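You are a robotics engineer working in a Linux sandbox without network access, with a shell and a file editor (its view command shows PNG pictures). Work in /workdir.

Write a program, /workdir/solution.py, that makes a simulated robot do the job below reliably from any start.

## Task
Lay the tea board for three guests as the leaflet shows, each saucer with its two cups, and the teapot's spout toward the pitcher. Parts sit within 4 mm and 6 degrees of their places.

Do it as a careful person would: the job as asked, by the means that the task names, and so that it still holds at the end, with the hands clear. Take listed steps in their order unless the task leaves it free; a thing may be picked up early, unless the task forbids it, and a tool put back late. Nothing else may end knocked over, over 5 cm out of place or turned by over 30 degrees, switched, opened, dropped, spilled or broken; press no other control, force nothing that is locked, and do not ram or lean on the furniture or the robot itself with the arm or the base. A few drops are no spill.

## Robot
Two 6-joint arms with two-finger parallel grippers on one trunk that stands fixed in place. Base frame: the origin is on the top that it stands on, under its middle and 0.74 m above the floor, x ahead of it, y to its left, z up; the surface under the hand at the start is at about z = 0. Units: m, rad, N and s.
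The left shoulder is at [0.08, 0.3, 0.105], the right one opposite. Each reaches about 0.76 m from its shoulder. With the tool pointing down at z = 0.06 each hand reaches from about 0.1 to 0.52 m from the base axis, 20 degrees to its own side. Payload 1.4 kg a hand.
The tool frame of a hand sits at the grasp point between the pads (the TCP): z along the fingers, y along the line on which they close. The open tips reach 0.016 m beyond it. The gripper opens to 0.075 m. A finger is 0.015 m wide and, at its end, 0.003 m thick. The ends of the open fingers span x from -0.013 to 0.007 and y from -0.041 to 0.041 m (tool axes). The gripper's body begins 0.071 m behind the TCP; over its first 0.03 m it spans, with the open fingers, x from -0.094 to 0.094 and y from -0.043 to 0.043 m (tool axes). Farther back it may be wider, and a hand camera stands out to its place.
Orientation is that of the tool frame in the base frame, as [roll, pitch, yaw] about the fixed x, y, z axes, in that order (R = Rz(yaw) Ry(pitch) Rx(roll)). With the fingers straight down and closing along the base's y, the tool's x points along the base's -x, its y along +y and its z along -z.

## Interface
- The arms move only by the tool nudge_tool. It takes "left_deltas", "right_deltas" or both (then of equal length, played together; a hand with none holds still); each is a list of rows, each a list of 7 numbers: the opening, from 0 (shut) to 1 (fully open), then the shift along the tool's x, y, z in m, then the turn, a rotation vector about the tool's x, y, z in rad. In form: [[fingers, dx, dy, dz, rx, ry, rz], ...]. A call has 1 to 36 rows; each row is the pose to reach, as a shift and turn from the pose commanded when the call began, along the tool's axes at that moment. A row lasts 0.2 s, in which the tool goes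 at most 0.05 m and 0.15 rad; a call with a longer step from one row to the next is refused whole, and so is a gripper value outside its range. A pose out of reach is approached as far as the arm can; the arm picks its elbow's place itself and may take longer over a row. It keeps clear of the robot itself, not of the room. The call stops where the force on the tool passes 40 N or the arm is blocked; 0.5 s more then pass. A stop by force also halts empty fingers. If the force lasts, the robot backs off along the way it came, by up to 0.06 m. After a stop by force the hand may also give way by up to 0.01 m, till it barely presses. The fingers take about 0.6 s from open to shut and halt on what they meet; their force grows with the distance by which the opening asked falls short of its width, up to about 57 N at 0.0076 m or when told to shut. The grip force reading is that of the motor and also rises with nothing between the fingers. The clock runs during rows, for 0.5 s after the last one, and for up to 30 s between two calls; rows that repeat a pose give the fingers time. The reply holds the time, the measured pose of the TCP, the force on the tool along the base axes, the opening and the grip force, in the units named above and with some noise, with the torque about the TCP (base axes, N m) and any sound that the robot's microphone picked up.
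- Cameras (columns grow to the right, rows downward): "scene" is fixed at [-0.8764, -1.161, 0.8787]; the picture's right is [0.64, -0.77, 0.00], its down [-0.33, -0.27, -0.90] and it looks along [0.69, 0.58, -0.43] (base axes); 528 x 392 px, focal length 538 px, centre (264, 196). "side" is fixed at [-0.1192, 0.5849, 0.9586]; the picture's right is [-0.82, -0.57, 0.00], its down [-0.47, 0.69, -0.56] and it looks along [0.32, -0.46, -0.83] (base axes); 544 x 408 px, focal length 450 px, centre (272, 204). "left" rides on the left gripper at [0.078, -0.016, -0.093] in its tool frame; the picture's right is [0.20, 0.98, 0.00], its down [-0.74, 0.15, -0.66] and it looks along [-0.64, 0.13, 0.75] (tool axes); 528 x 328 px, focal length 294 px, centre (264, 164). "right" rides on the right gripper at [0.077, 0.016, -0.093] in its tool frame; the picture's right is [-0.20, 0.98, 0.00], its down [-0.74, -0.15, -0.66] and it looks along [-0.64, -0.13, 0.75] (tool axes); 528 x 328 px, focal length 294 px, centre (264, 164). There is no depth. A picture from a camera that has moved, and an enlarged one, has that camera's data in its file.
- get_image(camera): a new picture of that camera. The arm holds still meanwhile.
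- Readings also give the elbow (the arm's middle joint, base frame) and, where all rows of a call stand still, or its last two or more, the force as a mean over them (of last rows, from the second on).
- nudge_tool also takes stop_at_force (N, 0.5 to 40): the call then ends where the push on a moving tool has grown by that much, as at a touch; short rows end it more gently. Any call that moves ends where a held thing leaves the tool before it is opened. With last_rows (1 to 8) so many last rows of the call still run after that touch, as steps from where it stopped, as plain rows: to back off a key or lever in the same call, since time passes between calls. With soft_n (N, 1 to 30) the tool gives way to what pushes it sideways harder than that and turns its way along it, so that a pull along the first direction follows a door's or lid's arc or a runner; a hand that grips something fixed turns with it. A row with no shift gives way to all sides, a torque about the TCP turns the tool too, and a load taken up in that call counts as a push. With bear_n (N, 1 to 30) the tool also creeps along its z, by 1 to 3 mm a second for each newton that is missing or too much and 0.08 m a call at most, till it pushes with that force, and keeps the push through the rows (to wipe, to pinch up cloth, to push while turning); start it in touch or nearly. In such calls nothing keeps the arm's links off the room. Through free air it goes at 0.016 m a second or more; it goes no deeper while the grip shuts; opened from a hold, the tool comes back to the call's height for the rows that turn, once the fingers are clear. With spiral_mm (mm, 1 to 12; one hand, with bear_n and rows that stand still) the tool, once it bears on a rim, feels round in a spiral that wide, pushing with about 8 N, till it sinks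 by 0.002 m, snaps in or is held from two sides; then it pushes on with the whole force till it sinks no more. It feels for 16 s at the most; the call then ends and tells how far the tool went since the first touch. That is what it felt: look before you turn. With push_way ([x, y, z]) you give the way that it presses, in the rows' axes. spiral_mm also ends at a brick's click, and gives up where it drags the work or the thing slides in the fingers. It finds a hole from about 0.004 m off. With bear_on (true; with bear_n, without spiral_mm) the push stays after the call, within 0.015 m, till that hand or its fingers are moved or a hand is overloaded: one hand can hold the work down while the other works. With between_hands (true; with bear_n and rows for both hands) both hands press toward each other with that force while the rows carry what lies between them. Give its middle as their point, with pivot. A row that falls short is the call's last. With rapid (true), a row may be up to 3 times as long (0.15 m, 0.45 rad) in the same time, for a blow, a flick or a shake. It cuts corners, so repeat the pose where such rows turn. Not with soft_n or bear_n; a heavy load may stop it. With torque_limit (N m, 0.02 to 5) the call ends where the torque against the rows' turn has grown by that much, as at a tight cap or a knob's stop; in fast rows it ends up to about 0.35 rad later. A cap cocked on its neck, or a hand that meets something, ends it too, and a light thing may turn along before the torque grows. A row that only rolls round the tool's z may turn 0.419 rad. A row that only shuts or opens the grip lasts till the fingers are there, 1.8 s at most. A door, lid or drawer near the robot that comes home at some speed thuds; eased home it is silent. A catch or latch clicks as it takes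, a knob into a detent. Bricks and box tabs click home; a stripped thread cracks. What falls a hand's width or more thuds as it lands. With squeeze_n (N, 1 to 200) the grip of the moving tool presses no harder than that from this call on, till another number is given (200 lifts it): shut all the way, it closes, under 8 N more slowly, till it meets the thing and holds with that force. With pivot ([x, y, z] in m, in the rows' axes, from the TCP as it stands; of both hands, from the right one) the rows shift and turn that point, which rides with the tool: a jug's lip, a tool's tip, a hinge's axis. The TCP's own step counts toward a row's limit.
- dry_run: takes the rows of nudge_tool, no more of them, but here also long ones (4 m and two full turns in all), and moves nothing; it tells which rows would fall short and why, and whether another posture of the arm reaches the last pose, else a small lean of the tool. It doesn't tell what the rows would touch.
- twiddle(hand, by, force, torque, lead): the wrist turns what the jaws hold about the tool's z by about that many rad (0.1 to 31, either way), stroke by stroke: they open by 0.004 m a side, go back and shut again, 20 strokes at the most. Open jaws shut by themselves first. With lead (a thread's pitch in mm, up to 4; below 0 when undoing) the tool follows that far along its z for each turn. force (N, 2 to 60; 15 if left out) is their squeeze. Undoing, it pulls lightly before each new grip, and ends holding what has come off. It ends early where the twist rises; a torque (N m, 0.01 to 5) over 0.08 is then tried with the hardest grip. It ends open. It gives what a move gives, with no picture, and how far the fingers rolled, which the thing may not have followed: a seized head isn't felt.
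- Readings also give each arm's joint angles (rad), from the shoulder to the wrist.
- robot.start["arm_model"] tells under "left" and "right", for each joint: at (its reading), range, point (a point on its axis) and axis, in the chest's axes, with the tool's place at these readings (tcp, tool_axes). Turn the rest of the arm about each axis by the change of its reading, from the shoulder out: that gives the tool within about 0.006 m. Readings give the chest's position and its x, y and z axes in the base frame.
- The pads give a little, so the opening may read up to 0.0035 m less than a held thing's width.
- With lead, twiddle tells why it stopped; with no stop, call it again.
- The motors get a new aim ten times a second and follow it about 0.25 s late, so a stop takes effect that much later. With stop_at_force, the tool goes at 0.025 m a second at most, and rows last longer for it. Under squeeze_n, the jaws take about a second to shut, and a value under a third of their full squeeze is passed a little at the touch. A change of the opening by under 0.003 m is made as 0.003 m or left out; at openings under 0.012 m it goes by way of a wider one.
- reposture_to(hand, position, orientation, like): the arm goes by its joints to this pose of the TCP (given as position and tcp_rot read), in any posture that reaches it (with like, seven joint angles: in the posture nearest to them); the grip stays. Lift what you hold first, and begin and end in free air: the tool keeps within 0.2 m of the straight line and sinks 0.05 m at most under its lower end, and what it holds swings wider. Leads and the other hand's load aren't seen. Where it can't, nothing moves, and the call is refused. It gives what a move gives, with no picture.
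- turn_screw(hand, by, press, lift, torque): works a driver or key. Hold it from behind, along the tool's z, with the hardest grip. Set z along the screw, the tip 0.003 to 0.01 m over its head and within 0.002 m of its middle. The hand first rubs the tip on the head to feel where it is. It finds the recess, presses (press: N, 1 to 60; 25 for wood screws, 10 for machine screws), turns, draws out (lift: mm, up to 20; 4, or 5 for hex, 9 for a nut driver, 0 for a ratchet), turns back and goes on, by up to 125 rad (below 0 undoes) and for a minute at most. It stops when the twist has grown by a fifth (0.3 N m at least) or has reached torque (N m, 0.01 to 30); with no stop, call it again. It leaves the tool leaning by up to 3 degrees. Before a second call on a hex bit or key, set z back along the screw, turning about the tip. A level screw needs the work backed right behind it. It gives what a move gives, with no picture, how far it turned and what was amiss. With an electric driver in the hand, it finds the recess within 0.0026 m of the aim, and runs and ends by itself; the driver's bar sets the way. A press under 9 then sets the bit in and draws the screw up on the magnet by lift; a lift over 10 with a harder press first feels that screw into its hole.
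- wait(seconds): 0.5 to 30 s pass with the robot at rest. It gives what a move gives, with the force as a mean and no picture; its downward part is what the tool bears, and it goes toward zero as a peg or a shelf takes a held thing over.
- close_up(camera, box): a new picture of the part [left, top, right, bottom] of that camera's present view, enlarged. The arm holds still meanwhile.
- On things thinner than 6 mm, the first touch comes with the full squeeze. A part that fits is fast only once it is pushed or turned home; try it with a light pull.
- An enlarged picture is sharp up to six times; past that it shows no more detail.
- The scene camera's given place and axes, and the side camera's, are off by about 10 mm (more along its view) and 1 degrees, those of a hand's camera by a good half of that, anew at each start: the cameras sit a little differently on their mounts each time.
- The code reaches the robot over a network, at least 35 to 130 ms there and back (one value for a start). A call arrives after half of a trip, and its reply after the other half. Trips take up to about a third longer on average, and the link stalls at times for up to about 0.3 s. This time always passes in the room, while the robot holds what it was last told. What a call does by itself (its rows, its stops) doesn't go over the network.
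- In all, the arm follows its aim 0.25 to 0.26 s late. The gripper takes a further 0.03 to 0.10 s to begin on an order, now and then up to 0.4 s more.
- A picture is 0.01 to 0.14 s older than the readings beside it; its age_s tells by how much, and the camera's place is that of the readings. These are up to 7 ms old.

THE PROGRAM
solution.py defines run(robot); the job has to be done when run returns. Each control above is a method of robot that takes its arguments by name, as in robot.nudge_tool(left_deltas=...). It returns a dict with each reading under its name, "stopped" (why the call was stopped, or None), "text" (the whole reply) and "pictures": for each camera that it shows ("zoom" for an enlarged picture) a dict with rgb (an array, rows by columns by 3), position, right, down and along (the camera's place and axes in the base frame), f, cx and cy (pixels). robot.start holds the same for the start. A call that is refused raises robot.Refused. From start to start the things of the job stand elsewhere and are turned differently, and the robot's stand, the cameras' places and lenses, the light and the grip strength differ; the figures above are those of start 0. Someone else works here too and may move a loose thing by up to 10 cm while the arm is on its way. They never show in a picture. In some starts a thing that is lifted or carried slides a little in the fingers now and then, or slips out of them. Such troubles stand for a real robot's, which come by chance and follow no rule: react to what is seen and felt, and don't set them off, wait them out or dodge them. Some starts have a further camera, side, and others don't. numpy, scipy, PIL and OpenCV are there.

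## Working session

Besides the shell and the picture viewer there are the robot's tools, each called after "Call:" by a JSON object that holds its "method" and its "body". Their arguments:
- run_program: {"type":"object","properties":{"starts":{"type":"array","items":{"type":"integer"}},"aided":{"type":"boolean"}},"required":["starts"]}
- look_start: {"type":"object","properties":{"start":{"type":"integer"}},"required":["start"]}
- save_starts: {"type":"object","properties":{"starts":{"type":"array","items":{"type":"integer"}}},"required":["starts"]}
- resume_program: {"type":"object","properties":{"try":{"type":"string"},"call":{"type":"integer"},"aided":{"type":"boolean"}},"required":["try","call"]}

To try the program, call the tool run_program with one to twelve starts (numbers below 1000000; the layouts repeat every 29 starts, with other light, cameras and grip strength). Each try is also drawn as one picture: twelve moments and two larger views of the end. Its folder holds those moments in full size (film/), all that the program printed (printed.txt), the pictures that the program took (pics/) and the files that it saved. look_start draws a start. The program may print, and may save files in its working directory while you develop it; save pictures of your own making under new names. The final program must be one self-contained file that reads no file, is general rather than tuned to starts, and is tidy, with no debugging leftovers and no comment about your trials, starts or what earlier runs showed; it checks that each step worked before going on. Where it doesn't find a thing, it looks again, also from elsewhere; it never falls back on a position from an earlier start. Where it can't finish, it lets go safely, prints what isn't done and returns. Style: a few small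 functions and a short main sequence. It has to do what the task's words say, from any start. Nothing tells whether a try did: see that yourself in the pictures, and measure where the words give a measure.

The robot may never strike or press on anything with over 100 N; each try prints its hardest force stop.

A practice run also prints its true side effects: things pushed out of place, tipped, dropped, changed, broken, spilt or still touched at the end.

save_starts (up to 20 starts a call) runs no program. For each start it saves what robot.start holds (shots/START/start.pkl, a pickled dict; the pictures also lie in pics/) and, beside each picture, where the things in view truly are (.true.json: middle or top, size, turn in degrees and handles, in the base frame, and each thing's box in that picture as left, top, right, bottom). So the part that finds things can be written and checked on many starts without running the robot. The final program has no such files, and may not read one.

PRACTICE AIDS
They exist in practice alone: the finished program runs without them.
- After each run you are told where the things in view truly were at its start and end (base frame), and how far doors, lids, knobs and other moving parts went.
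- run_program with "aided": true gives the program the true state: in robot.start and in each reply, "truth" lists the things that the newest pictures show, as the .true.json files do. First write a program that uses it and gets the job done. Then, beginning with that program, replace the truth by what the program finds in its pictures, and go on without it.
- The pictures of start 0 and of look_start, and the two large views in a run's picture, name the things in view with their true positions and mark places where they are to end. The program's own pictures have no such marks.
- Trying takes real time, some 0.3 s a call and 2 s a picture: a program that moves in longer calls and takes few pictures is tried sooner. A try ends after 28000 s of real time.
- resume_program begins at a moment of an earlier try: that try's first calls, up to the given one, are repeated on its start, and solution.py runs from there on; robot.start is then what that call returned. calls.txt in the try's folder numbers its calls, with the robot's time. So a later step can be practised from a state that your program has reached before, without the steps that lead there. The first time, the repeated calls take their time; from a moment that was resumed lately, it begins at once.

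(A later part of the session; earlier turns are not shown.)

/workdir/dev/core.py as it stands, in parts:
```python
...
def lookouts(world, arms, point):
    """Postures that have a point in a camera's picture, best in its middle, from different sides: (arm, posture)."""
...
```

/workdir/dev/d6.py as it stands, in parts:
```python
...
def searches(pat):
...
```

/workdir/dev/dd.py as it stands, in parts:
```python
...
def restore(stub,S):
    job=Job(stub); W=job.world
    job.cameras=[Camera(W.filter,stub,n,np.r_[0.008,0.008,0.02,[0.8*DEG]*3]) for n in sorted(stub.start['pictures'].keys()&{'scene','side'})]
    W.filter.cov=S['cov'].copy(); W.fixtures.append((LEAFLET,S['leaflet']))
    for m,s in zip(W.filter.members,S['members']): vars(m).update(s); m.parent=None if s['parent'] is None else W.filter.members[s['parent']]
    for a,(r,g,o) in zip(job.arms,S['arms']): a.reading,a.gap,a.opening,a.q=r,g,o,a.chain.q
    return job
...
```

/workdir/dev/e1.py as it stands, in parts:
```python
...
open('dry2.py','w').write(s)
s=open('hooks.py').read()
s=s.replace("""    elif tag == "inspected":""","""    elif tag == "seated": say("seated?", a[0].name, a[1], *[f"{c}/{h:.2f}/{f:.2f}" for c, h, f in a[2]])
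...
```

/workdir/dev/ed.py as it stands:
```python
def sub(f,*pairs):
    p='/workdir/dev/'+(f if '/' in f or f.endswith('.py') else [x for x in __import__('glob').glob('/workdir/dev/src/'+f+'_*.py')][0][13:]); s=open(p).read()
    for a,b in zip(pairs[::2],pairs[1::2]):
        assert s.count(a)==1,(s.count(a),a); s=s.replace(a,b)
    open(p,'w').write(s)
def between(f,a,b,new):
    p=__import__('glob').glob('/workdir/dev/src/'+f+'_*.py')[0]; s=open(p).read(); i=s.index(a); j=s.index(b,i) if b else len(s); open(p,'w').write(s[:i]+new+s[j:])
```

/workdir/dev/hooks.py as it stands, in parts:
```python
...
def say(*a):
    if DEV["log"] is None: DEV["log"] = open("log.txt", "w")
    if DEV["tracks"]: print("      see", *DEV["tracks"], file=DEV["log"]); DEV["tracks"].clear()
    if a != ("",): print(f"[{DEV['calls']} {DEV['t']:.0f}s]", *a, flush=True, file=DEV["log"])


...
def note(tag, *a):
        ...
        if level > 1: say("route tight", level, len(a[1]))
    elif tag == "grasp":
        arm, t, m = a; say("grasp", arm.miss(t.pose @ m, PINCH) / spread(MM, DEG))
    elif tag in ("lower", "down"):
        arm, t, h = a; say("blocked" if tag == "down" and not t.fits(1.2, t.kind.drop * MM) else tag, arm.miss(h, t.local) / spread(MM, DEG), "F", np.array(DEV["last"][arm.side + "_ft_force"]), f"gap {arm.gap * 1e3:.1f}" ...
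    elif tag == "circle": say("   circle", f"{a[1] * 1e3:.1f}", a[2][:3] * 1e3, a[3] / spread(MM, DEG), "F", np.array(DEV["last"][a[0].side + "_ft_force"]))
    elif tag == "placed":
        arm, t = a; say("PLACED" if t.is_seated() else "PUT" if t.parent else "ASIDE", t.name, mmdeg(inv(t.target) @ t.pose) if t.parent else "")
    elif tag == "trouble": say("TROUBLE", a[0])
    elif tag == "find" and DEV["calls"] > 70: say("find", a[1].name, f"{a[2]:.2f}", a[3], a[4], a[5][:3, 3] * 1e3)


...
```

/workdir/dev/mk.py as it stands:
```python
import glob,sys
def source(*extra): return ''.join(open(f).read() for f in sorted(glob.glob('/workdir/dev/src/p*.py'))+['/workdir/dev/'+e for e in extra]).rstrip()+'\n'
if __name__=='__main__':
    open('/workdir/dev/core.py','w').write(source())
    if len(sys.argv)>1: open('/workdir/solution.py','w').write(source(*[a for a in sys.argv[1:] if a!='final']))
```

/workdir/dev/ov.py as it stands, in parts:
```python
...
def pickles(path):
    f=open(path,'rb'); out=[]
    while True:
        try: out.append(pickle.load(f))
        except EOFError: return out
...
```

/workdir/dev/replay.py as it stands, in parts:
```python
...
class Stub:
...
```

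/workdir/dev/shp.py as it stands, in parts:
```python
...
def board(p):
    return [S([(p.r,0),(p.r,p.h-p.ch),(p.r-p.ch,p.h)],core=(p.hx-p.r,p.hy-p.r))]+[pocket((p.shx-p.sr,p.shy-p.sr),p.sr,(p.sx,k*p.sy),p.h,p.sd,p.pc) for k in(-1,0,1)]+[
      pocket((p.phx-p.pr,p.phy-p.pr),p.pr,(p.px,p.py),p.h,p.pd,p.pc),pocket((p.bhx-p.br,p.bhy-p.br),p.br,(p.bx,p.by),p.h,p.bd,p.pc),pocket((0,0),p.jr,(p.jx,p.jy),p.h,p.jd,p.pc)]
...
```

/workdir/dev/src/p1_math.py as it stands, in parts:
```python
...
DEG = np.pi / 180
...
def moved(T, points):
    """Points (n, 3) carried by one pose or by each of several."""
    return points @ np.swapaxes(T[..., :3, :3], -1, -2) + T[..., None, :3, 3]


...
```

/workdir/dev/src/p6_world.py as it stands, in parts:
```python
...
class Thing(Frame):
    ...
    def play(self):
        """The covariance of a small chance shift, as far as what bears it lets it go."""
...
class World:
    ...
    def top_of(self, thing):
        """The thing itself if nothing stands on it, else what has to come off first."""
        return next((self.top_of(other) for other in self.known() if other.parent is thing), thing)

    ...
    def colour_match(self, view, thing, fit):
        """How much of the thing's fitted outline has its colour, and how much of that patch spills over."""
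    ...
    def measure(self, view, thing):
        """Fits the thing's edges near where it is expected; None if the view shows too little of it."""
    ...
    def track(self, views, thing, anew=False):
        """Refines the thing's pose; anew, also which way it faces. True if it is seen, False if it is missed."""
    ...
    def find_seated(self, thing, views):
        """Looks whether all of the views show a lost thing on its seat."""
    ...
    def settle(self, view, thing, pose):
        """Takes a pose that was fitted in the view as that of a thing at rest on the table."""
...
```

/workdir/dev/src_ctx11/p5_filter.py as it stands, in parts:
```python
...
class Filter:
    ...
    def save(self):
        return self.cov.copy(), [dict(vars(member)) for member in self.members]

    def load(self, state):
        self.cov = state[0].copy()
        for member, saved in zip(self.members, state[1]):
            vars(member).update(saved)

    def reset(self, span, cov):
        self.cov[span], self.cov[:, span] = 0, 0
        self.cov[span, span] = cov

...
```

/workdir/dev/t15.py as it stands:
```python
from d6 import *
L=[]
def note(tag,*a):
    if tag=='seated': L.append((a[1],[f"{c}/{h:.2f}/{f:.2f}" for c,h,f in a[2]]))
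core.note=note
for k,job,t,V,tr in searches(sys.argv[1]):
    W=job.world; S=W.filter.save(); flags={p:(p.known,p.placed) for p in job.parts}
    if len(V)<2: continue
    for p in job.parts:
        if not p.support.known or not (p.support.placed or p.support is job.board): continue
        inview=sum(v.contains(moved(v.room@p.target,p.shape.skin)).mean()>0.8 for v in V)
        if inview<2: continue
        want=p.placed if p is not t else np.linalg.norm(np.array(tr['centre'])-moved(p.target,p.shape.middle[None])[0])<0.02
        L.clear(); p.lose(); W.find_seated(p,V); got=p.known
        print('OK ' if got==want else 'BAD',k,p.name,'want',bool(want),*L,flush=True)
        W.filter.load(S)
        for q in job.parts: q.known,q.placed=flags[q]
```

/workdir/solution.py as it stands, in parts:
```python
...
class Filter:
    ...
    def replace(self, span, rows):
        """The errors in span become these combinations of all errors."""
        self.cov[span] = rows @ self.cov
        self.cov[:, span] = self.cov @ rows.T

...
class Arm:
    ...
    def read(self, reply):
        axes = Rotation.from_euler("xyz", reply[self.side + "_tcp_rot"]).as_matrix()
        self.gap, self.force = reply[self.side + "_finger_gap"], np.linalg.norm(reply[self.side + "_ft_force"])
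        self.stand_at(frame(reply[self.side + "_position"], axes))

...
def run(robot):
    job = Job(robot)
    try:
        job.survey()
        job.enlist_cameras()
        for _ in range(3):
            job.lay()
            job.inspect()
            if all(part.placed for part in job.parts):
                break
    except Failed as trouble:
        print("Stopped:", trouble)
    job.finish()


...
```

```bash
cd /workdir/dev; cat o1.txt o2.txt | grep OK | grep -v "(None\|(False" | cut -c4-150;  cat o1.txt o2.txt | grep OK | grep "(False" | cut -c4-150
```

```text
 1028:207 white saucer want False (True, ['293/0.68/0.00', '140/0.70/0.34'])
 1028:207 blue saucer want False (True, ['92/0.79/0.00', '198/0.71/0.00', '311/0.56/0.00'])
 1028:606 grate want True (True, ['190/0.87/0.33', '222/0.78/0.38', '228/0.86/0.44'])
 1028:606 teapot want True (True, ['119/0.84/0.93', '113/0.84/0.97', '122/0.91/0.98'])
 1028:606 strainer want True (True, ['117/0.93/0.67', '41/0.90/0.94'])
 1028:606 green saucer want True (True, ['54/0.65/0.69', '309/0.85/0.63', '209/0.84/0.93'])
 1028:606 white saucer want True (True, ['275/0.74/0.96', '138/0.84/0.87', '284/0.84/0.93'])
 1028:606 green aroma cup want True (True, ['155/0.71/0.71', '103/0.78/0.98'])
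 1028:606 white aroma cup want False (True, ['58/0.42/0.81', '77/0.47/0.75', '120/0.66/0.51'])
 1028:606 blue aroma cup want False (True, ['94/0.68/0.12', '135/0.47/0.51'])
 1029:216 pitcher want False (True, ['160/0.56/0.00', '102/0.58/0.15', '75/0.53/0.00'])
 1029:216 blue saucer want False (True, ['311/0.54/0.00', '220/0.57/0.00'])
 1030:142 teapot want True (True, ['306/0.88/0.84', '176/0.91/0.84', '115/0.93/0.94'])
 1030:142 infuser want False (True, ['199/0.68/0.00', '70/0.54/0.00', '50/0.64/0.00'])
 1030:142 block want False (True, ['105/0.61/0.32', '234/0.49/0.75'])
 1030:142 green saucer want False (True, ['271/0.68/0.00', '74/0.63/0.00', '304/0.58/0.00'])
 1030:142 blue saucer want False (True, ['100/0.63/0.00', '269/0.57/0.00'])
 1030:710 white saucer want True (True, ['151/0.81/0.94', '221/0.76/0.98'])
 1031:336 white saucer want False (True, ['57/0.77/0.00', '144/0.64/0.95'])
 1031:336 blue saucer want False (True, ['257/0.54/0.00', '65/0.58/0.00'])
 1031:732 green saucer want True (True, ['84/0.70/0.88', '64/0.86/0.90'])
 1032:140 grate want True (True, ['200/0.83/0.37', '66/0.78/0.79'])
 1032:140 white saucer want False (True, ['107/0.39/0.15', '303/0.52/0.93', '169/0.57/0.00'])
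 1032:306 grate want True (True, ['174/0.81/0.30', '203/0.77/0.36', '226/0.85/0.46'])
 1032:306 teapot want True (True, ['139/0.92/0.96', '127/0.90/0.91', '144/0.81/0.93'])
 1032:306 lid want True (True, ['46/0.65/0.99', '61/0.81/1.00', '125/0.82/0.95'])
 1032:306 green saucer want False (True, ['194/0.50/0.00', '335/0.53/0.00'])
 rt11:44 pan want False (True, ['180/0.63/0.01', '265/0.71/0.54', '204/0.50/0.06'])
 rt11:44 green saucer want False (True, ['98/0.49/0.00', '238/0.54/0.00', '292/0.59/0.00'])
 rt11:44 white saucer want False (True, ['212/0.69/0.01', '173/0.52/0.08', '273/0.61/0.00'])
 rt18:53 blue saucer want False (True, ['94/0.68/0.00', '256/0.56/0.00'])
 rt20:820 grate want True (True, ['48/0.72/0.64', '149/0.77/0.55'])
 rt20:820 pitcher want True (True, ['50/0.90/0.52', '65/0.89/0.61', '75/0.95/0.92'])
 rt20:820 blue saucer want True (True, ['142/0.61/0.89', '55/0.69/0.68'])
 rt20:820 white aroma cup want True (True, ['78/0.79/0.76', '90/0.72/0.69'])
 rt20:820 white tasting cup want True (True, ['89/0.76/0.97', '122/0.87/0.93'])
 rt20:820 blue tasting cup want True (True, ['162/0.86/1.00', '54/0.73/0.94'])
 rt27:580 block want True (True, ['135/0.86/0.91', '151/0.90/0.92'])
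 rt27:580 scoop want True (True, ['169/0.74/0.84', '95/0.93/0.60'])
 1028:606 green tasting cup want False (False, ['134/0.49/0.29', '136/0.58/0.89'])
 1028:606 white tasting cup want False (False, ['164/0.36/0.97', '44/0.48/0.54', '131/0.36/0.93'])
 1030:142 pitcher want False (False, ['173/0.44/0.00'])
 1030:710 white tasting cup want False (False, ['146/0.44/0.91', '142/0.39/0.89'])
 1032:140 green saucer want False (False, ['228/0.61/0.00', '257/0.56/0.00', '91/0.50/0.00'])
 1032:306 block want False (False, ['209/0.39/0.57', '117/0.46/0.80', '71/0.39/0.00'])
 1032:306 white saucer want False (False, ['385/0.61/0.04', '283/0.50/0.00'])
 rt11:44 pitcher want False (False, ['137/0.27/0.00'])
 rt11:44 block want False (False, ['134/0.42/0.15'])
 rt18:53 pitcher want False (False, ['106/0.49/0.00', '178/0.49/0.00'])
 rt26:125 pitcher want False (False, ['61/0.63/0.04', '124/0.36/0.01'])
```

```bash
cd /workdir/dev; export OMP_NUM_THREADS=1 OPENBLAS_NUM_THREADS=1; python - <<'E'
from ed import *
between('p6','    def find_seated(self, thing, views):','    def settle(self','''    def find_seated(self, thing, views):
        """Looks whether a lost thing is on its seat. Unless something stands on it, its colour has to show there too."""
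        for view in views:
            self.track([view], self.things["board"])
        start = self.filter.save()
        thing.parent, thing.local = thing.support, thing.seat
        self.filter.reset(thing.span, thing.play() * 9)
        seen = self.track(views, thing, anew=True)
        fits = [(fit.count, fit.hits, self.colour_match(view, thing, fit)[0])
                for view in views if (fit := self.measure(view, thing)) and fit.count > 40]
        counts, hits, fills = np.reshape(fits, (-1, 3)).T
        note("seated", thing, seen, fits)
        if self.top_of(thing) is not thing:
            thing.known = seen is not False
        elif seen and len(fits) > 1:
            thing.known = np.average(hits, weights=counts) > 0.66 and fills.min() > 0.4
        if not thing.known:
            self.filter.load(start)

''')
E
python mk.py; grep -n "def save" -A12 src/p5_filter.py; sed -n '/def find_seated/,/def settle/p' src/p6_world.py | tail -5
(timeout 550 python t15.py '03[01]_start*' > o1.txt 2>&1 &) ; timeout 550 python t15.py '03[23]_start*' > o2.txt 2>&1; sleep 25; cat o1.txt o2.txt | grep -c OK;  cat o1.txt o2.txt | grep -v OK | cut -c1-170
```

```text
14:    def save(self):
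15-        return self.cov.copy(), [dict(vars(member)) for member in self.members]
16-
17-    def load(self, state):
18-        self.cov = state[0].copy()
19-        for member, saved in zip(self.members, state[1]):
20-            vars(member).update(saved)
21-
22-    def reset(self, span, cov):
23-        self.cov[span], self.cov[:, span] = 0, 0
24-        self.cov[span, span] = cov
25-
26-    def replace(self, span, rows):
            thing.known = np.average(hits, weights=counts) > 0.66 and fills.min() > 0.4
        if not thing.known:
            self.filter.load(start)

    def settle(self, view, thing, pose):
77
BAD 1028:207 pitcher want True (True, ['109/0.58/0.45', '106/0.60/0.68', '100/0.42/0.19'])
BAD 1028:606 lid want True (True, ['95/0.90/1.00'])
BAD 1028:606 brush want True (None, [])
BAD 1030:710 white aroma cup want True (True, ['109/0.63/1.00'])
BAD 1031:633 green saucer want True (None, [])
BAD rt20:820 green aroma cup want True (True, ['55/0.92/0.92'])
BAD rt20:820 blue aroma cup want True (True, ['110/0.68/0.95', '123/0.59/0.98'])
BAD rt20:820 green tasting cup want True (True, ['55/0.73/0.89'])
BAD rt27:580 brush want True (True, ['141/0.91/0.56'])
```

```bash
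cd /workdir/dev; export OMP_NUM_THREADS=1 OPENBLAS_NUM_THREADS=1; python - <<'E'
from ed import *
sub('p6','''        elif seen and len(fits) > 1:
            thing.known = np.average(hits, weights=counts) > 0.66 and fills.min() > 0.4''','''        elif seen and fits:
            thing.known = np.average(hits, weights=counts) > (0.66 if len(fits) > 1 else 0.8) and fills.min() > 0.4''')
E
python mk.py; cat > t16.py <<'E'
from d6 import *
core.note=lambda *a:0
for n in (18,20,26,11):
  run=f'/workdir/runs/033_start{n}'
  if not os.path.exists(run+'/searches.pkl'): continue
  s=list(pickles(run+'/searches.pkl'))[-1]; stub=Stub(run); job=restore(stub,s['state']); W=job.world
  for half in moved(job.board.pose, np.array([[0, 0.09, 0.04], [0, -0.09, 0.04]])):
    t0=time.time(); print(n,np.round(half*1e3),[(a.side,np.round(q/DEG)[[0,4,5]]) for a,q in islice(lookouts(W,job.arms,half),3)],round(time.time()-t0,1))
for x in (0.1,0.3,0.5,0.7):
    print(x,[len(list(islice(lookouts(W,job.arms,np.array([x,y,0])),3))) for y in np.arange(-0.8,0.81,0.2)])
E
python t16.py; sed -n '/^class Failed/,$p' src/p1_math.py | head -80
```

```text
18 [315. 141.  40.] [('left', array([-36.,  19., 110.])), ('left', array([ -25.,  -19., -101.])), ('left', array([-45.,   4., -20.]))] 0.1
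18 [316. -39.  40.] [('left', array([-53.,  -1.,  11.])), ('right', array([53., -1., 12.])), ('right', array([ 24.,  11., -77.]))] 0.1
20 [375. 191.  40.] [('left', array([-25.,   0.,  -3.])), ('right', array([60.,  2.,  1.])), ('left', array([  1., -10.,  83.]))] 0.1
20 [375.  11.  40.] [('right', array([51., -0., 11.])), ('left', array([-47.,   1.,  -6.])), ('right', array([ 31.,  11., -68.]))] 0.1
26 [372. 190.  41.] [('left', array([ -13.,  -16., -112.])), ('left', array([-27.,   3.,  -4.])), ('left', array([ 1., -8., 84.]))] 0.1
26 [372.  10.  40.] [('left', array([-50.,   4.,  -7.])), ('right', array([50., -3.,  9.])), ('left', array([-29.,  -7.,  74.]))] 0.1
0.1 [3, 3, 1, 2, 3, 2, 2, 3, 3]
0.3 [3, 3, 3, 3, 3, 3, 3, 3, 3]
0.5 [3, 3, 3, 3, 3, 3, 3, 3, 3]
0.7 [1, 3, 3, 2, 3, 3, 2, 2, 1]
class Failed(Exception):
    """A step did not work."""


class Missing(Failed):
    """A thing is nowhere to be seen."""


def best_of(options):
    """The option that begins with the highest merit."""
    return max(options, key=lambda option: option[0])


# ---------------------------------------------------------------- poses

def unit(v):
    return v / np.maximum(np.linalg.norm(v, axis=-1, keepdims=True), 1e-12)


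def shift(x=0.0, y=0.0, z=0.0):
    T = np.tile(np.eye(4), np.broadcast(x, y, z).shape + (1, 1))
    T[..., 0, 3], T[..., 1, 3], T[..., 2, 3] = x, y, z
    return T


def spin(axis, angle):
    T = np.tile(np.eye(4), np.shape(angle) + (1, 1))
    i, j = (axis + 1) % 3, (axis + 2) % 3
    T[..., i, i] = T[..., j, j] = np.cos(angle)
    T[..., j, i], T[..., i, j] = np.sin(angle), -np.sin(angle)
    return T


def flat(x, y, z=0.0, yaw=0.0):
    return shift(x, y, z) @ spin(Z_AXIS, yaw)


def frame(position, axes):
    T = shift(*position)
    T[:3, :3] = axes
    return T


def pose_of(step):
    """The pose given by a shift and a rotation vector."""
    return frame(step[:3], Rotation.from_rotvec(step[3:]).as_matrix())


def step_of(T):
    return np.r_[T[:3, 3], Rotation.from_matrix(T[:3, :3]).as_rotvec()]


def inv(T):
    return np.linalg.inv(T)


def moved(T, points):
    """Points (n, 3) carried by one pose or by each of several."""
    return points @ np.swapaxes(T[..., :3, :3], -1, -2) + T[..., None, :3, 3]


def adjoint(T):
    """Turns a small step in the frame T into one in T's parent frame."""
    R = T[:3, :3]
    return np.block([[R, np.cross(T[:3, 3], R.T).T], [np.zeros((3, 3)), R]])


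def heading(T):
    return np.arctan2(T[1, 0] - T[0, 1], T[0, 0] + T[1, 1])


def spread(length, angle):
    return np.repeat([length, angle], 3)


def about(T, sigma):
    """The covariance of small steps that have these spreads in the frame T."""
    return adjoint(T) * np.square(sigma) @ adjoint(T).T
```

```bash
cd /workdir/dev; python - <<'E'
from ed import *
sub('p9','''    except Failed as trouble:
        print("Stopped:", trouble)''','''    except Exception as trouble:
        note("stopped")
        print("Stopped:", trouble)''')
s=open('hooks.py').read()
s=s.replace('''    elif tag == "trouble":''','''    elif tag == "stopped": say("STOPPED", traceback.format_exc()[-900:])
    elif tag == "trouble":''')
open('hooks.py','w').write(s)
E
python mk.py hooks.py; cp -r src src_ctx12; python -c "
import ast;ast.parse(open('/workdir/solution.py').read())"; df -h /workdir | tail -1
```

```text
/dev/vda        252G  6.0G   76G   8% /
```

Call:
{"method": "run_program", "body": {"starts": [18,26,1034,1036,1038,1040,1044,1046,1049], "aided": true}}

```text
start 18: the program ran to its end; ended at 1819 s after 686 calls; force stops 0; side effects: none; picture: runs/034_start18/film.png
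truly, at the start (base frame, m): drip pan middle [0.009, -0.154, 0.015], turned -146.0 degrees; bamboo grate middle [0.233, -0.242, 0.009], turned 18.0 degrees; clay teapot middle [0.45, -0.239, 0.031], turned -83.0 degrees; teapot infuser middle [0.325, -0.455, 0.024], turned -97.0 degrees; clay lid middle [0.229, -0.406, 0.016], turned 88.0 degrees; sharing pitcher middle [0.613, -0.245, 0.033], turned 100.0 degrees; copper strainer middle [0.591, -0.395, 0.01], turned -123.0 degrees; tool block middle [0.402, -0.374, 0.025], turned -129.0 degrees; bamboo scoop middle [0.472, 0.115, 0.006], turned -4.0 degrees; pot brush middle [0.482, -0.081, 0.006], turned 176.0 degrees; green oblong saucer middle [0.148, 0.046, 0.008], turned -81.0 degrees; green tasting cup middle [0.537, 0.338, 0.015], turned 164.0 degrees; green aroma cup middle [0.409, 0.467, 0.025], turned 80.0 degrees; white oblong saucer middle [0.429, 0.327, 0.008], turned -129.0 degrees; white tasting cup middle [0.162, 0.509, 0.015], turned 28.0 degrees; white aroma cup middle [0.506, 0.457, 0.025], turned 179.0 degrees
truly, at the end (base frame, m): drip pan middle [0.129, 0.105, 0.015], turned -72.0 degrees; bamboo grate middle [0.466, -0.378, 0.009], turned -98.0 degrees; clay teapot middle [0.259, -0.281, 0.031], turned 162.0 degrees; teapot infuser middle [0.502, 0.25, 0.024], turned -6.0 degrees; clay lid middle [0.382, -0.185, 0.016], turned 134.0 degrees; sharing pitcher middle [0.368, -0.068, 0.053], turned -87.0 degrees; copper strainer middle [0.369, -0.067, 0.089], turned -63.0 degrees; tool block middle [0.199, 0.29, 0.025], turned -76.0 degrees; bamboo scoop middle [0.475, 0.012, 0.006], turned -2.0 degrees; pot brush middle [0.31, 0.31, 0.006], turned 30.0 degrees; green oblong saucer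 middle [0.451, 0.335, 0.008], turned 96.0 degrees; green tasting cup middle [0.537, 0.338, 0.015], turned 164.0 degrees; green aroma cup middle [0.409, 0.467, 0.025], turned 80.0 degrees; white oblong saucer middle [0.341, 0.161, 0.051], turned -15.0 degrees; white tasting cup middle [0.162, 0.509, 0.015], turned 28.0 degrees; white aroma cup middle [0.506, 0.457, 0.025], turned 179.0 degrees
Stopped: gave up: no hand can take the white saucer
Not in place: pan, grate, teapot, infuser, lid, block, scoop, brush, green saucer, white saucer, blue saucer, green aroma cup, white aroma cup, blue aroma cup, green tasting cup, white tasting cup, blue tasting cup

start 26: the program ran to its end; ended at 1196 s after 794 calls; force stops 0; side effects: none; picture: runs/034_start26/film.png
truly, at the start (base frame, m): drip pan middle [0.277, -0.184, 0.015], turned -92.0 degrees; bamboo grate middle [0.382, -0.17, 0.009], turned -100.0 degrees; clay teapot middle [0.482, -0.219, 0.031], turned -94.0 degrees; teapot infuser middle [0.217, -0.31, 0.024], turned -69.0 degrees; clay lid middle [0.337, -0.304, 0.016], turned -20.0 degrees; sharing pitcher middle [0.6, -0.187, 0.033], turned -138.0 degrees; copper strainer middle [0.506, -0.389, 0.01], turned 39.0 degrees; tool block middle [0.344, -0.446, 0.025], turned -45.0 degrees; bamboo scoop middle [0.529, 0.188, 0.006], turned 8.0 degrees; pot brush middle [0.547, 0.028, 0.006], turned -162.0 degrees; green oblong saucer middle [0.358, 0.523, 0.008], turned -37.0 degrees; green tasting cup middle [0.518, 0.405, 0.015], turned 74.0 degrees; green aroma cup middle [0.633, 0.358, 0.025], turned 37.0 degrees; white oblong saucer middle [0.233, 0.401, 0.008], turned 113.0 degrees; white tasting cup middle [0.472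, 0.511, 0.015], turned 77.0 degrees; white aroma cup middle [0.52, 0.307, 0.025], turned 49.0 degrees
truly, at the end (base frame, m): drip pan middle [0.417, 0.125, 0.023], turned -90.0 degrees; bamboo grate middle [0.416, 0.125, 0.041], turned -90.0 degrees; clay teapot middle [0.416, 0.123, 0.076], turned -87.0 degrees; teapot infuser middle [0.415, 0.125, 0.092], turned 51.0 degrees; clay lid middle [0.415, 0.126, 0.125], turned 101.0 degrees; sharing pitcher middle [0.416, -0.018, 0.053], turned -79.0 degrees; copper strainer middle [0.416, -0.019, 0.089], turned 70.0 degrees; tool block middle [0.416, 0.24, 0.039], turned -90.0 degrees; bamboo scoop middle [0.434, 0.24, 0.093], turned -90.0 degrees; pot brush middle [0.398, 0.24, 0.089], turned -91.0 degrees; green oblong saucer middle [0.315, 0.214, 0.029], turned -90.0 degrees; green tasting cup middle [0.315, 0.193, 0.046], turned -15.0 degrees; green aroma cup middle [0.317, 0.241, 0.056], turned 7.0 degrees; white oblong saucer middle [0.316, 0.1, 0.029], turned -90.0 degrees; white tasting cup middle [0.316, 0.078, 0.046], turned -16.0 degrees; white aroma cup middle [0.317, 0.127, 0.056], turned 19.0 degrees
The tea board is laid.

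start 1034: the program ran to its end; ended at 1834 s after 981 calls; force stops 0; side effects: none; picture: runs/034_start1034/film.png
truly, at the start (base frame, m): drip pan middle [0.276, -0.174, 0.015], turned -98.0 degrees; bamboo grate middle [0.361, -0.177, 0.009], turned -89.0 degrees; clay teapot middle [0.457, -0.212, 0.031], turned 92.0 degrees; teapot infuser middle [0.086, -0.145, 0.024], turned 111.0 degrees; clay lid middle [0.269, -0.419, 0.016], turned 158.0 degrees; sharing pitcher middle [0.59, -0.248, 0.033], turned -148.0 degrees; copper strainer middle [0.349, -0.322, 0.01], turned 133.0 degrees; tool block middle [0.169, 0.036, 0.025], turned 3.0 degrees; bamboo scoop middle [0.527, 0.128, 0.006], turned -12.0 degrees; pot brush middle [0.524, -0.058, 0.006], turned 176.0 degrees; green oblong saucer middle [0.24, 0.341, 0.008], turned 166.0 degrees; green tasting cup middle [0.602, 0.389, 0.015], turned -156.0 degrees; green aroma cup middle [0.168, 0.181, 0.025], turned 84.0 degrees; white oblong saucer middle [0.438, 0.365, 0.008], turned -152.0 degrees; white tasting cup middle [0.214, 0.433, 0.015], turned -154.0 degrees; white aroma cup middle [0.362, 0.491, 0.025], turned 29.0 degrees
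truly, at the end (base frame, m): drip pan middle [0.417, 0.125, 0.023], turned -91.0 degrees; bamboo grate middle [0.417, 0.125, 0.041], turned -91.0 degrees; clay teapot middle [0.417, 0.122, 0.076], turned -92.0 degrees; teapot infuser middle [0.417, 0.124, 0.092], turned 170.0 degrees; clay lid middle [0.418, 0.124, 0.125], turned -53.0 degrees; sharing pitcher middle [0.417, -0.018, 0.053], turned -89.0 degrees; copper strainer middle [0.418, -0.017, 0.089], turned 164.0 degrees; tool block middle [0.418, 0.24, 0.039], turned 89.0 degrees; bamboo scoop middle [0.436, 0.239, 0.093], turned -91.0 degrees; pot brush middle [0.4, 0.241, 0.089], turned -93.0 degrees; green oblong saucer middle [0.316, 0.213, 0.029], turned -90.0 degrees; green tasting cup middle [0.314, 0.161, 0.053], turned 108.0 degrees; green aroma cup middle [0.196, 0.295, 0.025], turned 159.0 degrees; white oblong saucer middle [0.315, 0.1, 0.029], turned -90.0 degrees; white tasting cup middle [0.214, 0.433, 0.015], turned -154.0 degrees; white aroma cup middle [0.316, 0.126, 0.056], turned 8.0 degrees
Stopped: the green tasting cup is not to be seen
Not in place: green aroma cup, green tasting cup, white tasting cup, blue tasting cup

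start 1036: the program ran to its end; ended at 1573 s after 904 calls; force stops 0; side effects: none; picture: runs/034_start1036/film.png
truly, at the start (base frame, m): drip pan middle [0.098, -0.091, 0.015], turned 170.0 degrees; bamboo grate middle [0.138, 0.145, 0.009], turned 115.0 degrees; clay teapot middle [0.495, -0.088, 0.031], turned -79.0 degrees; teapot infuser middle [0.39, -0.261, 0.024], turned 179.0 degrees; clay lid middle [0.259, -0.068, 0.016], turned 142.0 degrees; sharing pitcher middle [0.559, -0.261, 0.033], turned 147.0 degrees; copper strainer middle [0.374, -0.092, 0.01], turned 87.0 degrees; tool block middle [0.241, -0.215, 0.025], turned 60.0 degrees; bamboo scoop middle [0.536, 0.274, 0.006], turned 5.0 degrees; pot brush middle [0.513, 0.098, 0.006], turned 175.0 degrees; green oblong saucer middle [0.513, 0.487, 0.008], turned -103.0 degrees; green tasting cup middle [0.424, 0.602, 0.015], turned -164.0 degrees; green aroma cup middle [0.24, 0.549, 0.025], turned 159.0 degrees; white oblong saucer middle [0.606, 0.534, 0.008], turned 82.0 degrees; white tasting cup middle [0.172, 0.543, 0.015], turned -74.0 degrees; white aroma cup middle [0.318, 0.586, 0.025], turned 59.0 degrees
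truly, at the end (base frame, m): drip pan middle [0.418, 0.224, 0.023], turned -90.0 degrees; bamboo grate middle [0.418, 0.223, 0.041], turned -91.0 degrees; clay teapot middle [0.418, 0.22, 0.076], turned -90.0 degrees; teapot infuser middle [0.417, 0.222, 0.092], turned -179.0 degrees; clay lid middle [0.417, 0.222, 0.125], turned -38.0 degrees; sharing pitcher middle [0.417, 0.082, 0.053], turned -91.0 degrees; copper strainer middle [0.417, 0.081, 0.089], turned 146.0 degrees; tool block middle [0.416, 0.34, 0.039], turned 90.0 degrees; bamboo scoop middle [0.434, 0.34, 0.093], turned -90.0 degrees; pot brush middle [0.398, 0.34, 0.089], turned -90.0 degrees; green oblong saucer middle [0.315, 0.312, 0.029], turned -89.0 degrees; green tasting cup middle [0.315, 0.289, 0.046], turned 47.0 degrees; green aroma cup middle [0.315, 0.339, 0.056], turned -25.0 degrees; white oblong saucer middle [0.315, 0.199, 0.029], turned -90.0 degrees; white tasting cup middle [0.315, 0.177, 0.046], turned 105.0 degrees; white aroma cup middle [0.315, 0.226, 0.056], turned -2.0 degrees
The tea board is laid.

start 1038: the program ran to its end; ended at 2285 s after 1206 calls; force stops 0; side effects: none; picture: runs/034_start1038/film.png
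truly, at the start (base frame, m): drip pan middle [0.424, -0.322, 0.015], turned 12.0 degrees; bamboo grate middle [0.289, -0.084, 0.009], turned -81.0 degrees; clay teapot middle [0.458, -0.086, 0.031], turned -83.0 degrees; teapot infuser middle [0.239, -0.249, 0.024], turned -124.0 degrees; clay lid middle [0.343, -0.229, 0.016], turned -20.0 degrees; sharing pitcher middle [0.545, -0.015, 0.033], turned -90.0 degrees; copper strainer middle [0.642, -0.147, 0.01], turned 171.0 degrees; tool block middle [0.15, -0.1, 0.025], turned 3.0 degrees; bamboo scoop middle [0.541, 0.279, 0.006], turned -9.0 degrees; pot brush middle [0.568, 0.106, 0.006], turned -179.0 degrees; green oblong saucer middle [0.27, 0.477, 0.008], turned 72.0 degrees; green tasting cup middle [0.315, 0.701, 0.015], turned 101.0 degrees; green aroma cup middle [0.579, 0.398, 0.025], turned 94.0 degrees; white oblong saucer middle [0.404, 0.455, 0.008], turned -87.0 degrees; white tasting cup middle [0.647, 0.59, 0.015], turned 20.0 degrees; white aroma cup middle [0.437, 0.608, 0.025], turned -164.0 degrees
truly, at the end (base frame, m): drip pan middle [0.417, 0.226, 0.023], turned 91.0 degrees; bamboo grate middle [0.417, 0.225, 0.041], turned -90.0 degrees; clay teapot middle [0.418, 0.223, 0.076], turned -89.0 degrees; teapot infuser middle [0.418, 0.224, 0.092], turned -68.0 degrees; clay lid middle [0.417, 0.225, 0.125], turned 70.0 degrees; sharing pitcher middle [0.417, 0.082, 0.053], turned -91.0 degrees; copper strainer middle [0.418, 0.082, 0.089], turned -159.0 degrees; tool block middle [0.417, 0.34, 0.039], turned 91.0 degrees; bamboo scoop middle [0.435, 0.341, 0.093], turned -88.0 degrees; pot brush middle [0.399, 0.34, 0.089], turned -90.0 degrees; green oblong saucer middle [0.315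, 0.312, 0.029], turned -90.0 degrees; green tasting cup middle [0.315, 0.289, 0.046], turned -127.0 degrees; green aroma cup middle [0.316, 0.338, 0.056], turned -83.0 degrees; white oblong saucer middle [0.315, 0.2, 0.029], turned -91.0 degrees; white tasting cup middle [0.314, 0.177, 0.046], turned -74.0 degrees; white aroma cup middle [0.316, 0.226, 0.056], turned -166.0 degrees
The tea board is laid.

start 1040: the program ran to its end; ended at 1467 s after 885 calls; force stops 0; side effects: none; picture: runs/034_start1040/film.png
truly, at the start (base frame, m): drip pan middle [0.229, -0.46, 0.015], turned -57.0 degrees; bamboo grate middle [0.336, -0.414, 0.009], turned -86.0 degrees; clay teapot middle [0.465, -0.417, 0.031], turned -80.0 degrees; teapot infuser middle [0.476, -0.538, 0.024], turned -171.0 degrees; clay lid middle [0.157, -0.583, 0.016], turned 89.0 degrees; sharing pitcher middle [0.585, -0.352, 0.033], turned 148.0 degrees; copper strainer middle [0.685, -0.417, 0.01], turned -65.0 degrees; tool block middle [0.14, -0.145, 0.025], turned 136.0 degrees; bamboo scoop middle [0.534, 0.005, 0.006], turned 17.0 degrees; pot brush middle [0.547, -0.213, 0.006], turned 165.0 degrees; green oblong saucer middle [0.084, 0.144, 0.008], turned 17.0 degrees; green tasting cup middle [0.603, 0.304, 0.015], turned 138.0 degrees; green aroma cup middle [0.428, 0.167, 0.025], turned -44.0 degrees; white oblong saucer middle [0.356, 0.238, 0.008], turned 172.0 degrees; white tasting cup middle [0.199, 0.052, 0.015], turned 127.0 degrees; white aroma cup middle [0.52, 0.112, 0.025], turned 132.0 degrees
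truly, at the end (base frame, m): drip pan middle [0.418, -0.075, 0.023], turned 90.0 degrees; bamboo grate middle [0.419, -0.076, 0.041], turned 90.0 degrees; clay teapot middle [0.42, -0.078, 0.076], turned -90.0 degrees; teapot infuser middle [0.42, -0.077, 0.092], turned 137.0 degrees; clay lid middle [0.419, -0.076, 0.125], turned 149.0 degrees; sharing pitcher middle [0.417, -0.218, 0.053], turned -89.0 degrees; copper strainer middle [0.417, -0.218, 0.089], turned -168.0 degrees; tool block middle [0.416, 0.04, 0.039], turned -92.0 degrees; bamboo scoop middle [0.434, 0.039, 0.093], turned -92.0 degrees; pot brush middle [0.398, 0.04, 0.089], turned -92.0 degrees; green oblong saucer middle [0.315, 0.013, 0.029], turned -90.0 degrees; green tasting cup middle [0.315, -0.01, 0.046], turned 49.0 degrees; green aroma cup middle [0.316, 0.039, 0.056], turned -157.0 degrees; white oblong saucer middle [0.315, -0.1, 0.029], turned -90.0 degrees; white tasting cup middle [0.315, -0.123, 0.046], turned -144.0 degrees; white aroma cup middle [0.316, -0.074, 0.056], turned 100.0 degrees
The tea board is laid.

start 1044: the program ran to its end; ended at 2610 s after 2150 calls; force stops 0; side effects: gongfu scoop is still touched; picture: runs/034_start1044/film.png
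truly, at the start (base frame, m): drip pan middle [0.109, -0.139, 0.015], turned -58.0 degrees; bamboo grate middle [0.347, -0.286, 0.009], turned -87.0 degrees; clay teapot middle [0.453, -0.303, 0.031], turned -87.0 degrees; teapot infuser middle [0.221, -0.316, 0.024], turned -46.0 degrees; clay lid middle [0.455, -0.476, 0.016], turned 39.0 degrees; sharing pitcher middle [0.631, -0.267, 0.033], turned 41.0 degrees; copper strainer middle [0.569, -0.358, 0.01], turned -78.0 degrees; tool block middle [0.226, -0.484, 0.025], turned -129.0 degrees; bamboo scoop middle [0.541, 0.027, 0.006], turned -14.0 degrees; pot brush middle [0.541, -0.134, 0.006], turned -160.0 degrees; green oblong saucer middle [0.193, 0.207, 0.008], turned -120.0 degrees; green tasting cup middle [0.611, 0.285, 0.015], turned 112.0 degrees; green aroma cup middle [0.387, 0.404, 0.025], turned -120.0 degrees; white oblong saucer middle [0.518, 0.293, 0.008], turned 106.0 degrees; white tasting cup middle [0.369, 0.326, 0.015], turned 76.0 degrees; white aroma cup middle [0.624, 0.404, 0.025], turned 13.0 degrees
truly, at the end (base frame, m): drip pan middle [0.418, 0.025, 0.023], turned -90.0 degrees; bamboo grate middle [0.419, 0.025, 0.041], turned 90.0 degrees; clay teapot middle [0.42, 0.023, 0.076], turned -91.0 degrees; teapot infuser middle [0.42, 0.024, 0.092], turned -129.0 degrees; clay lid middle [0.421, 0.024, 0.125], turned 39.0 degrees; sharing pitcher middle [0.417, -0.119, 0.053], turned -90.0 degrees; copper strainer middle [0.418, -0.12, 0.089], turned -46.0 degrees; tool block middle [0.418, 0.14, 0.039], turned 90.0 degrees; bamboo scoop middle [0.162, 0.084, 0.028], turned -90.0 degrees; pot brush middle [0.541, -0.134, 0.006], turned -160.0 degrees; green oblong saucer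 middle [0.193, 0.207, 0.008], turned -120.0 degrees; green tasting cup middle [0.611, 0.285, 0.015], turned 112.0 degrees; green aroma cup middle [0.387, 0.404, 0.025], turned -120.0 degrees; white oblong saucer middle [0.518, 0.293, 0.008], turned 106.0 degrees; white tasting cup middle [0.371, 0.324, 0.015], turned 77.0 degrees; white aroma cup middle [0.624, 0.404, 0.025], turned 13.0 degrees
Stopped: dev limit
CRASH ": rows}, **options)
  File "solution.py", line 2175, in call
    if DEV["t"] > LIMIT: raise TimeoutError("dev limit")
                         ^^^^^^^^^^^^^^^^^^^^^^^^^^^^^^^
TimeoutError: dev limit

start 1046: the program ran to its end; ended at 2604 s after 1358 calls; force stops 0; side effects: gongfu cup green is still touched; picture: runs/034_start1046/film.png
truly, at the start (base frame, m): drip pan middle [0.144, -0.135, 0.015], turned -8.0 degrees; bamboo grate middle [0.369, -0.164, 0.009], turned -94.0 degrees; clay teapot middle [0.463, -0.182, 0.031], turned -82.0 degrees; teapot infuser middle [0.669, -0.2, 0.024], turned -128.0 degrees; clay lid middle [0.23, -0.399, 0.016], turned -66.0 degrees; sharing pitcher middle [0.553, -0.124, 0.033], turned -79.0 degrees; copper strainer middle [0.411, -0.334, 0.01], turned -142.0 degrees; tool block middle [0.268, -0.226, 0.025], turned -41.0 degrees; bamboo scoop middle [0.542, 0.17, 0.006], turned -2.0 degrees; pot brush middle [0.542, 0.017, 0.006], turned 170.0 degrees; green oblong saucer middle [0.176, 0.178, 0.008], turned 112.0 degrees; green tasting cup middle [0.457, 0.386, 0.015], turned -27.0 degrees; green aroma cup middle [0.38, 0.399, 0.025], turned 38.0 degrees; white oblong saucer middle [0.117, 0.425, 0.008], turned 7.0 degrees; white tasting cup middle [0.322, 0.487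, 0.015], turned 143.0 degrees; white aroma cup middle [0.279, 0.392, 0.025], turned -84.0 degrees
truly, at the end (base frame, m): drip pan middle [0.417, 0.125, 0.023], turned -91.0 degrees; bamboo grate middle [0.417, 0.126, 0.041], turned -90.0 degrees; clay teapot middle [0.419, 0.124, 0.076], turned -91.0 degrees; teapot infuser middle [0.419, 0.126, 0.092], turned 142.0 degrees; clay lid middle [0.42, 0.126, 0.125], turned -47.0 degrees; sharing pitcher middle [0.417, -0.017, 0.053], turned -90.0 degrees; copper strainer middle [0.418, -0.018, 0.089], turned -84.0 degrees; tool block middle [0.417, 0.24, 0.039], turned 88.0 degrees; bamboo scoop middle [0.435, 0.239, 0.093], turned -91.0 degrees; pot brush middle [0.398, 0.241, 0.089], turned -92.0 degrees; green oblong saucer middle [0.315, 0.213, 0.029], turned -91.0 degrees; green tasting cup middle [0.304, 0.218, 0.093], turned -168.0 degrees; green aroma cup middle [0.316, 0.241, 0.056], turned 151.0 degrees; white oblong saucer middle [0.316, 0.099, 0.029], turned -90.0 degrees; white tasting cup middle [0.322, 0.487, 0.015], turned 143.0 degrees; white aroma cup middle [0.317, 0.126, 0.056], turned -145.0 degrees
Stopped: dev limit
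CRASH ": rows}, **options)
  File "solution.py", line 2175, in call
    if DEV["t"] > LIMIT: raise TimeoutError("dev limit")
                         ^^^^^^^^^^^^^^^^^^^^^^^^^^^^^^^
TimeoutError: dev limit

start 1049: the program ran to its end; ended at 1990 s after 1214 calls; force stops 0; side effects: none; picture: runs/034_start1049/film.png
truly, at the start (base frame, m): drip pan middle [0.162, 0.045, 0.015], turned -80.0 degrees; bamboo grate middle [0.157, -0.123, 0.009], turned -39.0 degrees; clay teapot middle [0.469, -0.195, 0.031], turned -96.0 degrees; teapot infuser middle [0.439, -0.333, 0.024], turned 75.0 degrees; clay lid middle [0.299, -0.17, 0.016], turned 154.0 degrees; sharing pitcher middle [0.634, -0.162, 0.033], turned -20.0 degrees; copper strainer middle [0.321, -0.312, 0.01], turned 55.0 degrees; tool block middle [0.307, -0.414, 0.025], turned -136.0 degrees; bamboo scoop middle [0.507, 0.181, 0.006], turned -4.0 degrees; pot brush middle [0.503, -0.033, 0.006], turned -177.0 degrees; green oblong saucer middle [0.218, 0.263, 0.008], turned -95.0 degrees; green tasting cup middle [0.355, 0.486, 0.015], turned 83.0 degrees; green aroma cup middle [0.515, 0.297, 0.025], turned 98.0 degrees; white oblong saucer middle [0.653, 0.482, 0.008], turned 71.0 degrees; white tasting cup middle [0.155, 0.368, 0.015], turned -131.0 degrees; white aroma cup middle [0.433, 0.411, 0.025], turned -178.0 degrees
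truly, at the end (base frame, m): drip pan middle [0.417, 0.125, 0.023], turned 89.0 degrees; bamboo grate middle [0.417, 0.125, 0.041], turned -91.0 degrees; clay teapot middle [0.418, 0.124, 0.076], turned -92.0 degrees; teapot infuser middle [0.417, 0.126, 0.092], turned -163.0 degrees; clay lid middle [0.417, 0.126, 0.125], turned -118.0 degrees; sharing pitcher middle [0.417, -0.018, 0.053], turned -90.0 degrees; copper strainer middle [0.416, -0.019, 0.089], turned 114.0 degrees; tool block middle [0.418, 0.24, 0.039], turned -90.0 degrees; bamboo scoop middle [0.436, 0.24, 0.093], turned 0.0 degrees; pot brush middle [0.399, 0.24, 0.089], turned -90.0 degrees; green oblong saucer middle [0.316, 0.213, 0.029], turned -90.0 degrees; green tasting cup middle [0.317, 0.192, 0.046], turned 25.0 degrees; green aroma cup middle [0.317, 0.24, 0.056], turned 157.0 degrees; white oblong saucer middle [0.316, 0.101, 0.029], turned -90.0 degrees; white tasting cup middle [0.317, 0.078, 0.046], turned 55.0 degrees; white aroma cup middle [0.316, 0.126, 0.056], turned 130.0 degrees
The tea board is laid.
```

```bash
cd /workdir/runs; grep "INJECT\|TROUBLE\|END\|INSPECT\|LOST\|blocked\|DRAG\|CRASH\|route\|FOUND\|seated\|PLA\|ASIDE\|RIGHT" 034_start18/log.txt | cut -c1-170 | head -70
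```

```text
[44 62s] PLAN pan 2.5 right tilt 20 20 at [   4.  -154.7    0. ] 
[73 132s] PLACED pan [-0.   0.3  0.1 -0.6  0.2  0.5]
[73 132s] PLAN grate 1.9 right tilt 5 5 at [ 226.9 -241.4   -0.1] ('spot', array([ 254.4, -279.8]))
[81 145s] TROUBLE it slipped out of the fingers
[90 165s] FOUND grate [ 239.8 -246.8    8.7] 0 table truth ([0.244, -0.249, 0.009], 0)
[90 165s] PLAN grate 2.1 right tilt 25 25 at [ 239.8 -246.8   -0. ] 
[120 201s] PLACED grate [ 1.   0.9  0.3  0.2 -0.5  0.2]
[120 201s] PLAN teapot 1.5 right tilt 25 25 at [ 443.5 -234.6   -0. ] 
[148 234s] PLACED teapot [-0.2 -0.3 -0.1 -0.1  0.  -0.9]
[148 234s] PLAN infuser 1.0 right tilt 30 30 at [ 318.1 -452.3    0.1] 
[178 268s] PLACED infuser [-0.1  0.1 -0.   0.1 -0.   0. ]
[178 268s] PLAN lid 1.0 right tilt 35 35 at [ 222.5 -404.4   -0. ] 
[208 300s] PLACED lid [ 0.3  0.4 -0.2  0.   0.   0. ]
[208 300s] PLAN pitcher 3.1 right tilt -45 -45 at [ 607.3 -240.9   -0. ] ('spot', array([ 243.5, -184.1]))
[224 334s] ASIDE pitcher 
[224 334s] PLAN pitcher 0.9 right tilt 15 15 at [ 243.5 -182.5    0. ] 
[251 369s] PLACED pitcher [-0.3 -0.1 -0.1  0.   0.1  0.2]
[251 369s] PLAN strainer 0.9 right tilt 25 25 at [ 587.  -393.3   -0. ] 
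[278 401s] PLACED strainer [ 0.  -0.7 -0.  -0.1 -0.1 -0.1]
[278 401s] PLAN block 2.6 right tilt 60 60 at [ 395.6 -371.8   -0. ] 
[308 447s] PLACED block [ 0.5 -0.4 -0.5  0.   0.  -0.4]
[308 447s] PLAN scoop 1.7 left tilt -35 55 at [460.1  47.9   5.1] 
[338 493s] PLACED scoop [-0.2 -0.  -0.   0.   0.  -0.4]
[338 493s] PLAN brush 2.4 right tilt 40 -50 at [478.5 -14.8   5.6] 
[370 544s] PLACED brush [-0.1  0.1 -0.1 -0.  -0.   1.4]
[370 544s] PLAN green saucer 1.2 left tilt 15 15 at [140.6  47.8   0.3] 
[401 590s] PLACED green saucer [-0.3  0.5  0.4  0.   0.  -0.4]
[401 590s] PLAN white saucer 1.9 left tilt 5 5 at [421.2 330.    0.2] ('spot', array([440.8, 338.8]))
[415 618s] ASIDE white saucer 
[415 618s] PLAN white saucer 1.0 left tilt 15 15 at [440.9 339.1   0.1] 
[423 642s] TROUBLE it slipped out of the fingers
[431 654s] FOUND white saucer [331.8 164.2  50. ] 90 fallen truth ([0.341, 0.163, 0.051], 90)
[431 654s] RIGHT white saucer 90 [331.8 164.2  50. ] none
[431 654s] PLAN green saucer 2.8 left tilt -10 -10 at [256.9 165.   21.3] ('spot', array([440.8, 338.8]))
[438 686s] route tight 3 5
[446 706s] ASIDE green saucer 
[446 706s] RIGHT white saucer 90 [332.3 163.6  49.9] none
[446 706s] PLAN lid 2.2 right tilt 25 25 at [361.8  76.6 108.2] ('spot', array([ 374.8, -184.2]))
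[461 734s] ASIDE lid 
[461 734s] RIGHT white saucer 90 [332.6 163.5  49.9] none
[461 734s] PLAN infuser 2.1 left tilt 15 15 at [361.8  76.5  66.8] ('spot', array([494. , 252.7]))
[476 764s] ASIDE infuser 
[476 764s] RIGHT white saucer 90 [332.6 163.4  49.8] none
[476 764s] PLAN teapot 2.9 right tilt 25 25 at [360.6  77.4  43.8] ('spot', array([ 254.4, -279.8]))
[491 795s] ASIDE teapot 
[491 795s] RIGHT white saucer 90 [332.4 163.3  50.4] none
[491 795s] PLAN grate 2.3 right tilt 15 15 at [360.8  77.1  31.2] ('spot', array([ 463. , -373.1]))
[507 825s] ASIDE grate 
[507 825s] RIGHT white saucer 90 [332.6 163.3  50.6] none
[507 825s] PLAN pan 2.7 left tilt 0 0 at [358.5  77.4   7.6] ('spot', array([120.1, 105.7]))
[522 856s] ASIDE pan 
[522 856s] RIGHT white saucer 90 [332.5 163.1  50.6] none
[522 856s] PLAN scoop 4.0 left tilt 70 -20 at [376.8 191.8  23.4] ('spot', array([463.8, -53.8]))
[537 882s] ASIDE scoop 
[537 882s] RIGHT white saucer 90 [332.3 163.6  50.4] none
[537 882s] PLAN brush 2.6 left tilt -50 40 at [340.3 192.5  23.5] ('spot', array([355. , 343.8]))
[551 907s] ASIDE brush 
[551 907s] RIGHT white saucer 90 [332.3 163.8  50.3] none
[551 907s] PLAN block 7.8 left tilt 5 5 at [358.3 191.9  13.5] ('spot', array([190.3, 290.5]))
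[558 918s] route tight 3 3
[565 928s] ASIDE block 
[565 928s] RIGHT white saucer 91 [329.8 163.5  52.4] none
[565 928s] RIGHT white saucer 91 [329.8 163.5  52.4] none
[565 928s] TROUBLE no hand can take the white saucer
[571 943s] FOUND white saucer [332.  161.9  50.6] 90 fallen truth ([0.341, 0.161, 0.051], 90)
[571 943s] RIGHT white saucer 90 [332.  161.9  50.6] none
[571 943s] RIGHT white saucer 90 [332.  161.9  50.6] none
[571 943s] TROUBLE no hand can take the white saucer
[577 987s] FOUND white saucer [332.4 162.7  51.1] 90 fallen truth ([0.341, 0.161, 0.051], 90)
[577 987s] RIGHT white saucer 90 [332.4 162.7  51.1] none
```

```bash
cd /workdir/runs; grep -n "pitcher\|INSPECT\|TROUBLE" 034_start26/log.txt | grep -v "  see" | cut -c1-220; cat ../dev/rg.sh
```

```text
80:[237 317s] PLAN pitcher 1.2 right tilt 45 45 at [ 597.  -185.9    0.1] 
91:[271 353s] PLACED pitcher [-0.   0.4 -0.4 -0.  -0.1  0.7]
109:[307 405s] TROUBLE it slipped out of the fingers
133:[346 515s] TROUBLE it slipped out of the fingers
328:[794 1195s] INSPECT pan:+++++.++.. grate:+++++.++++ teapot:++++++++++ infuser:++++++++++ lid:++++++++++ pitcher:.+++++++.. strainer:.+.+++++++ block:+++...++++ scoop:++....+++. brush:+++...++++ gs:x+++++++++ ws:x++++
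#!/bin/bash
# rg.sh run first last [width]: log lines between two calls
awk -v a=$2 -v b=$3 '/^\[/{c=substr($1,2)+0} c>=a && c<=b' /workdir/runs/$1/log.txt | sed 's/  */ /g' | cut -c1-${4:-200}
```

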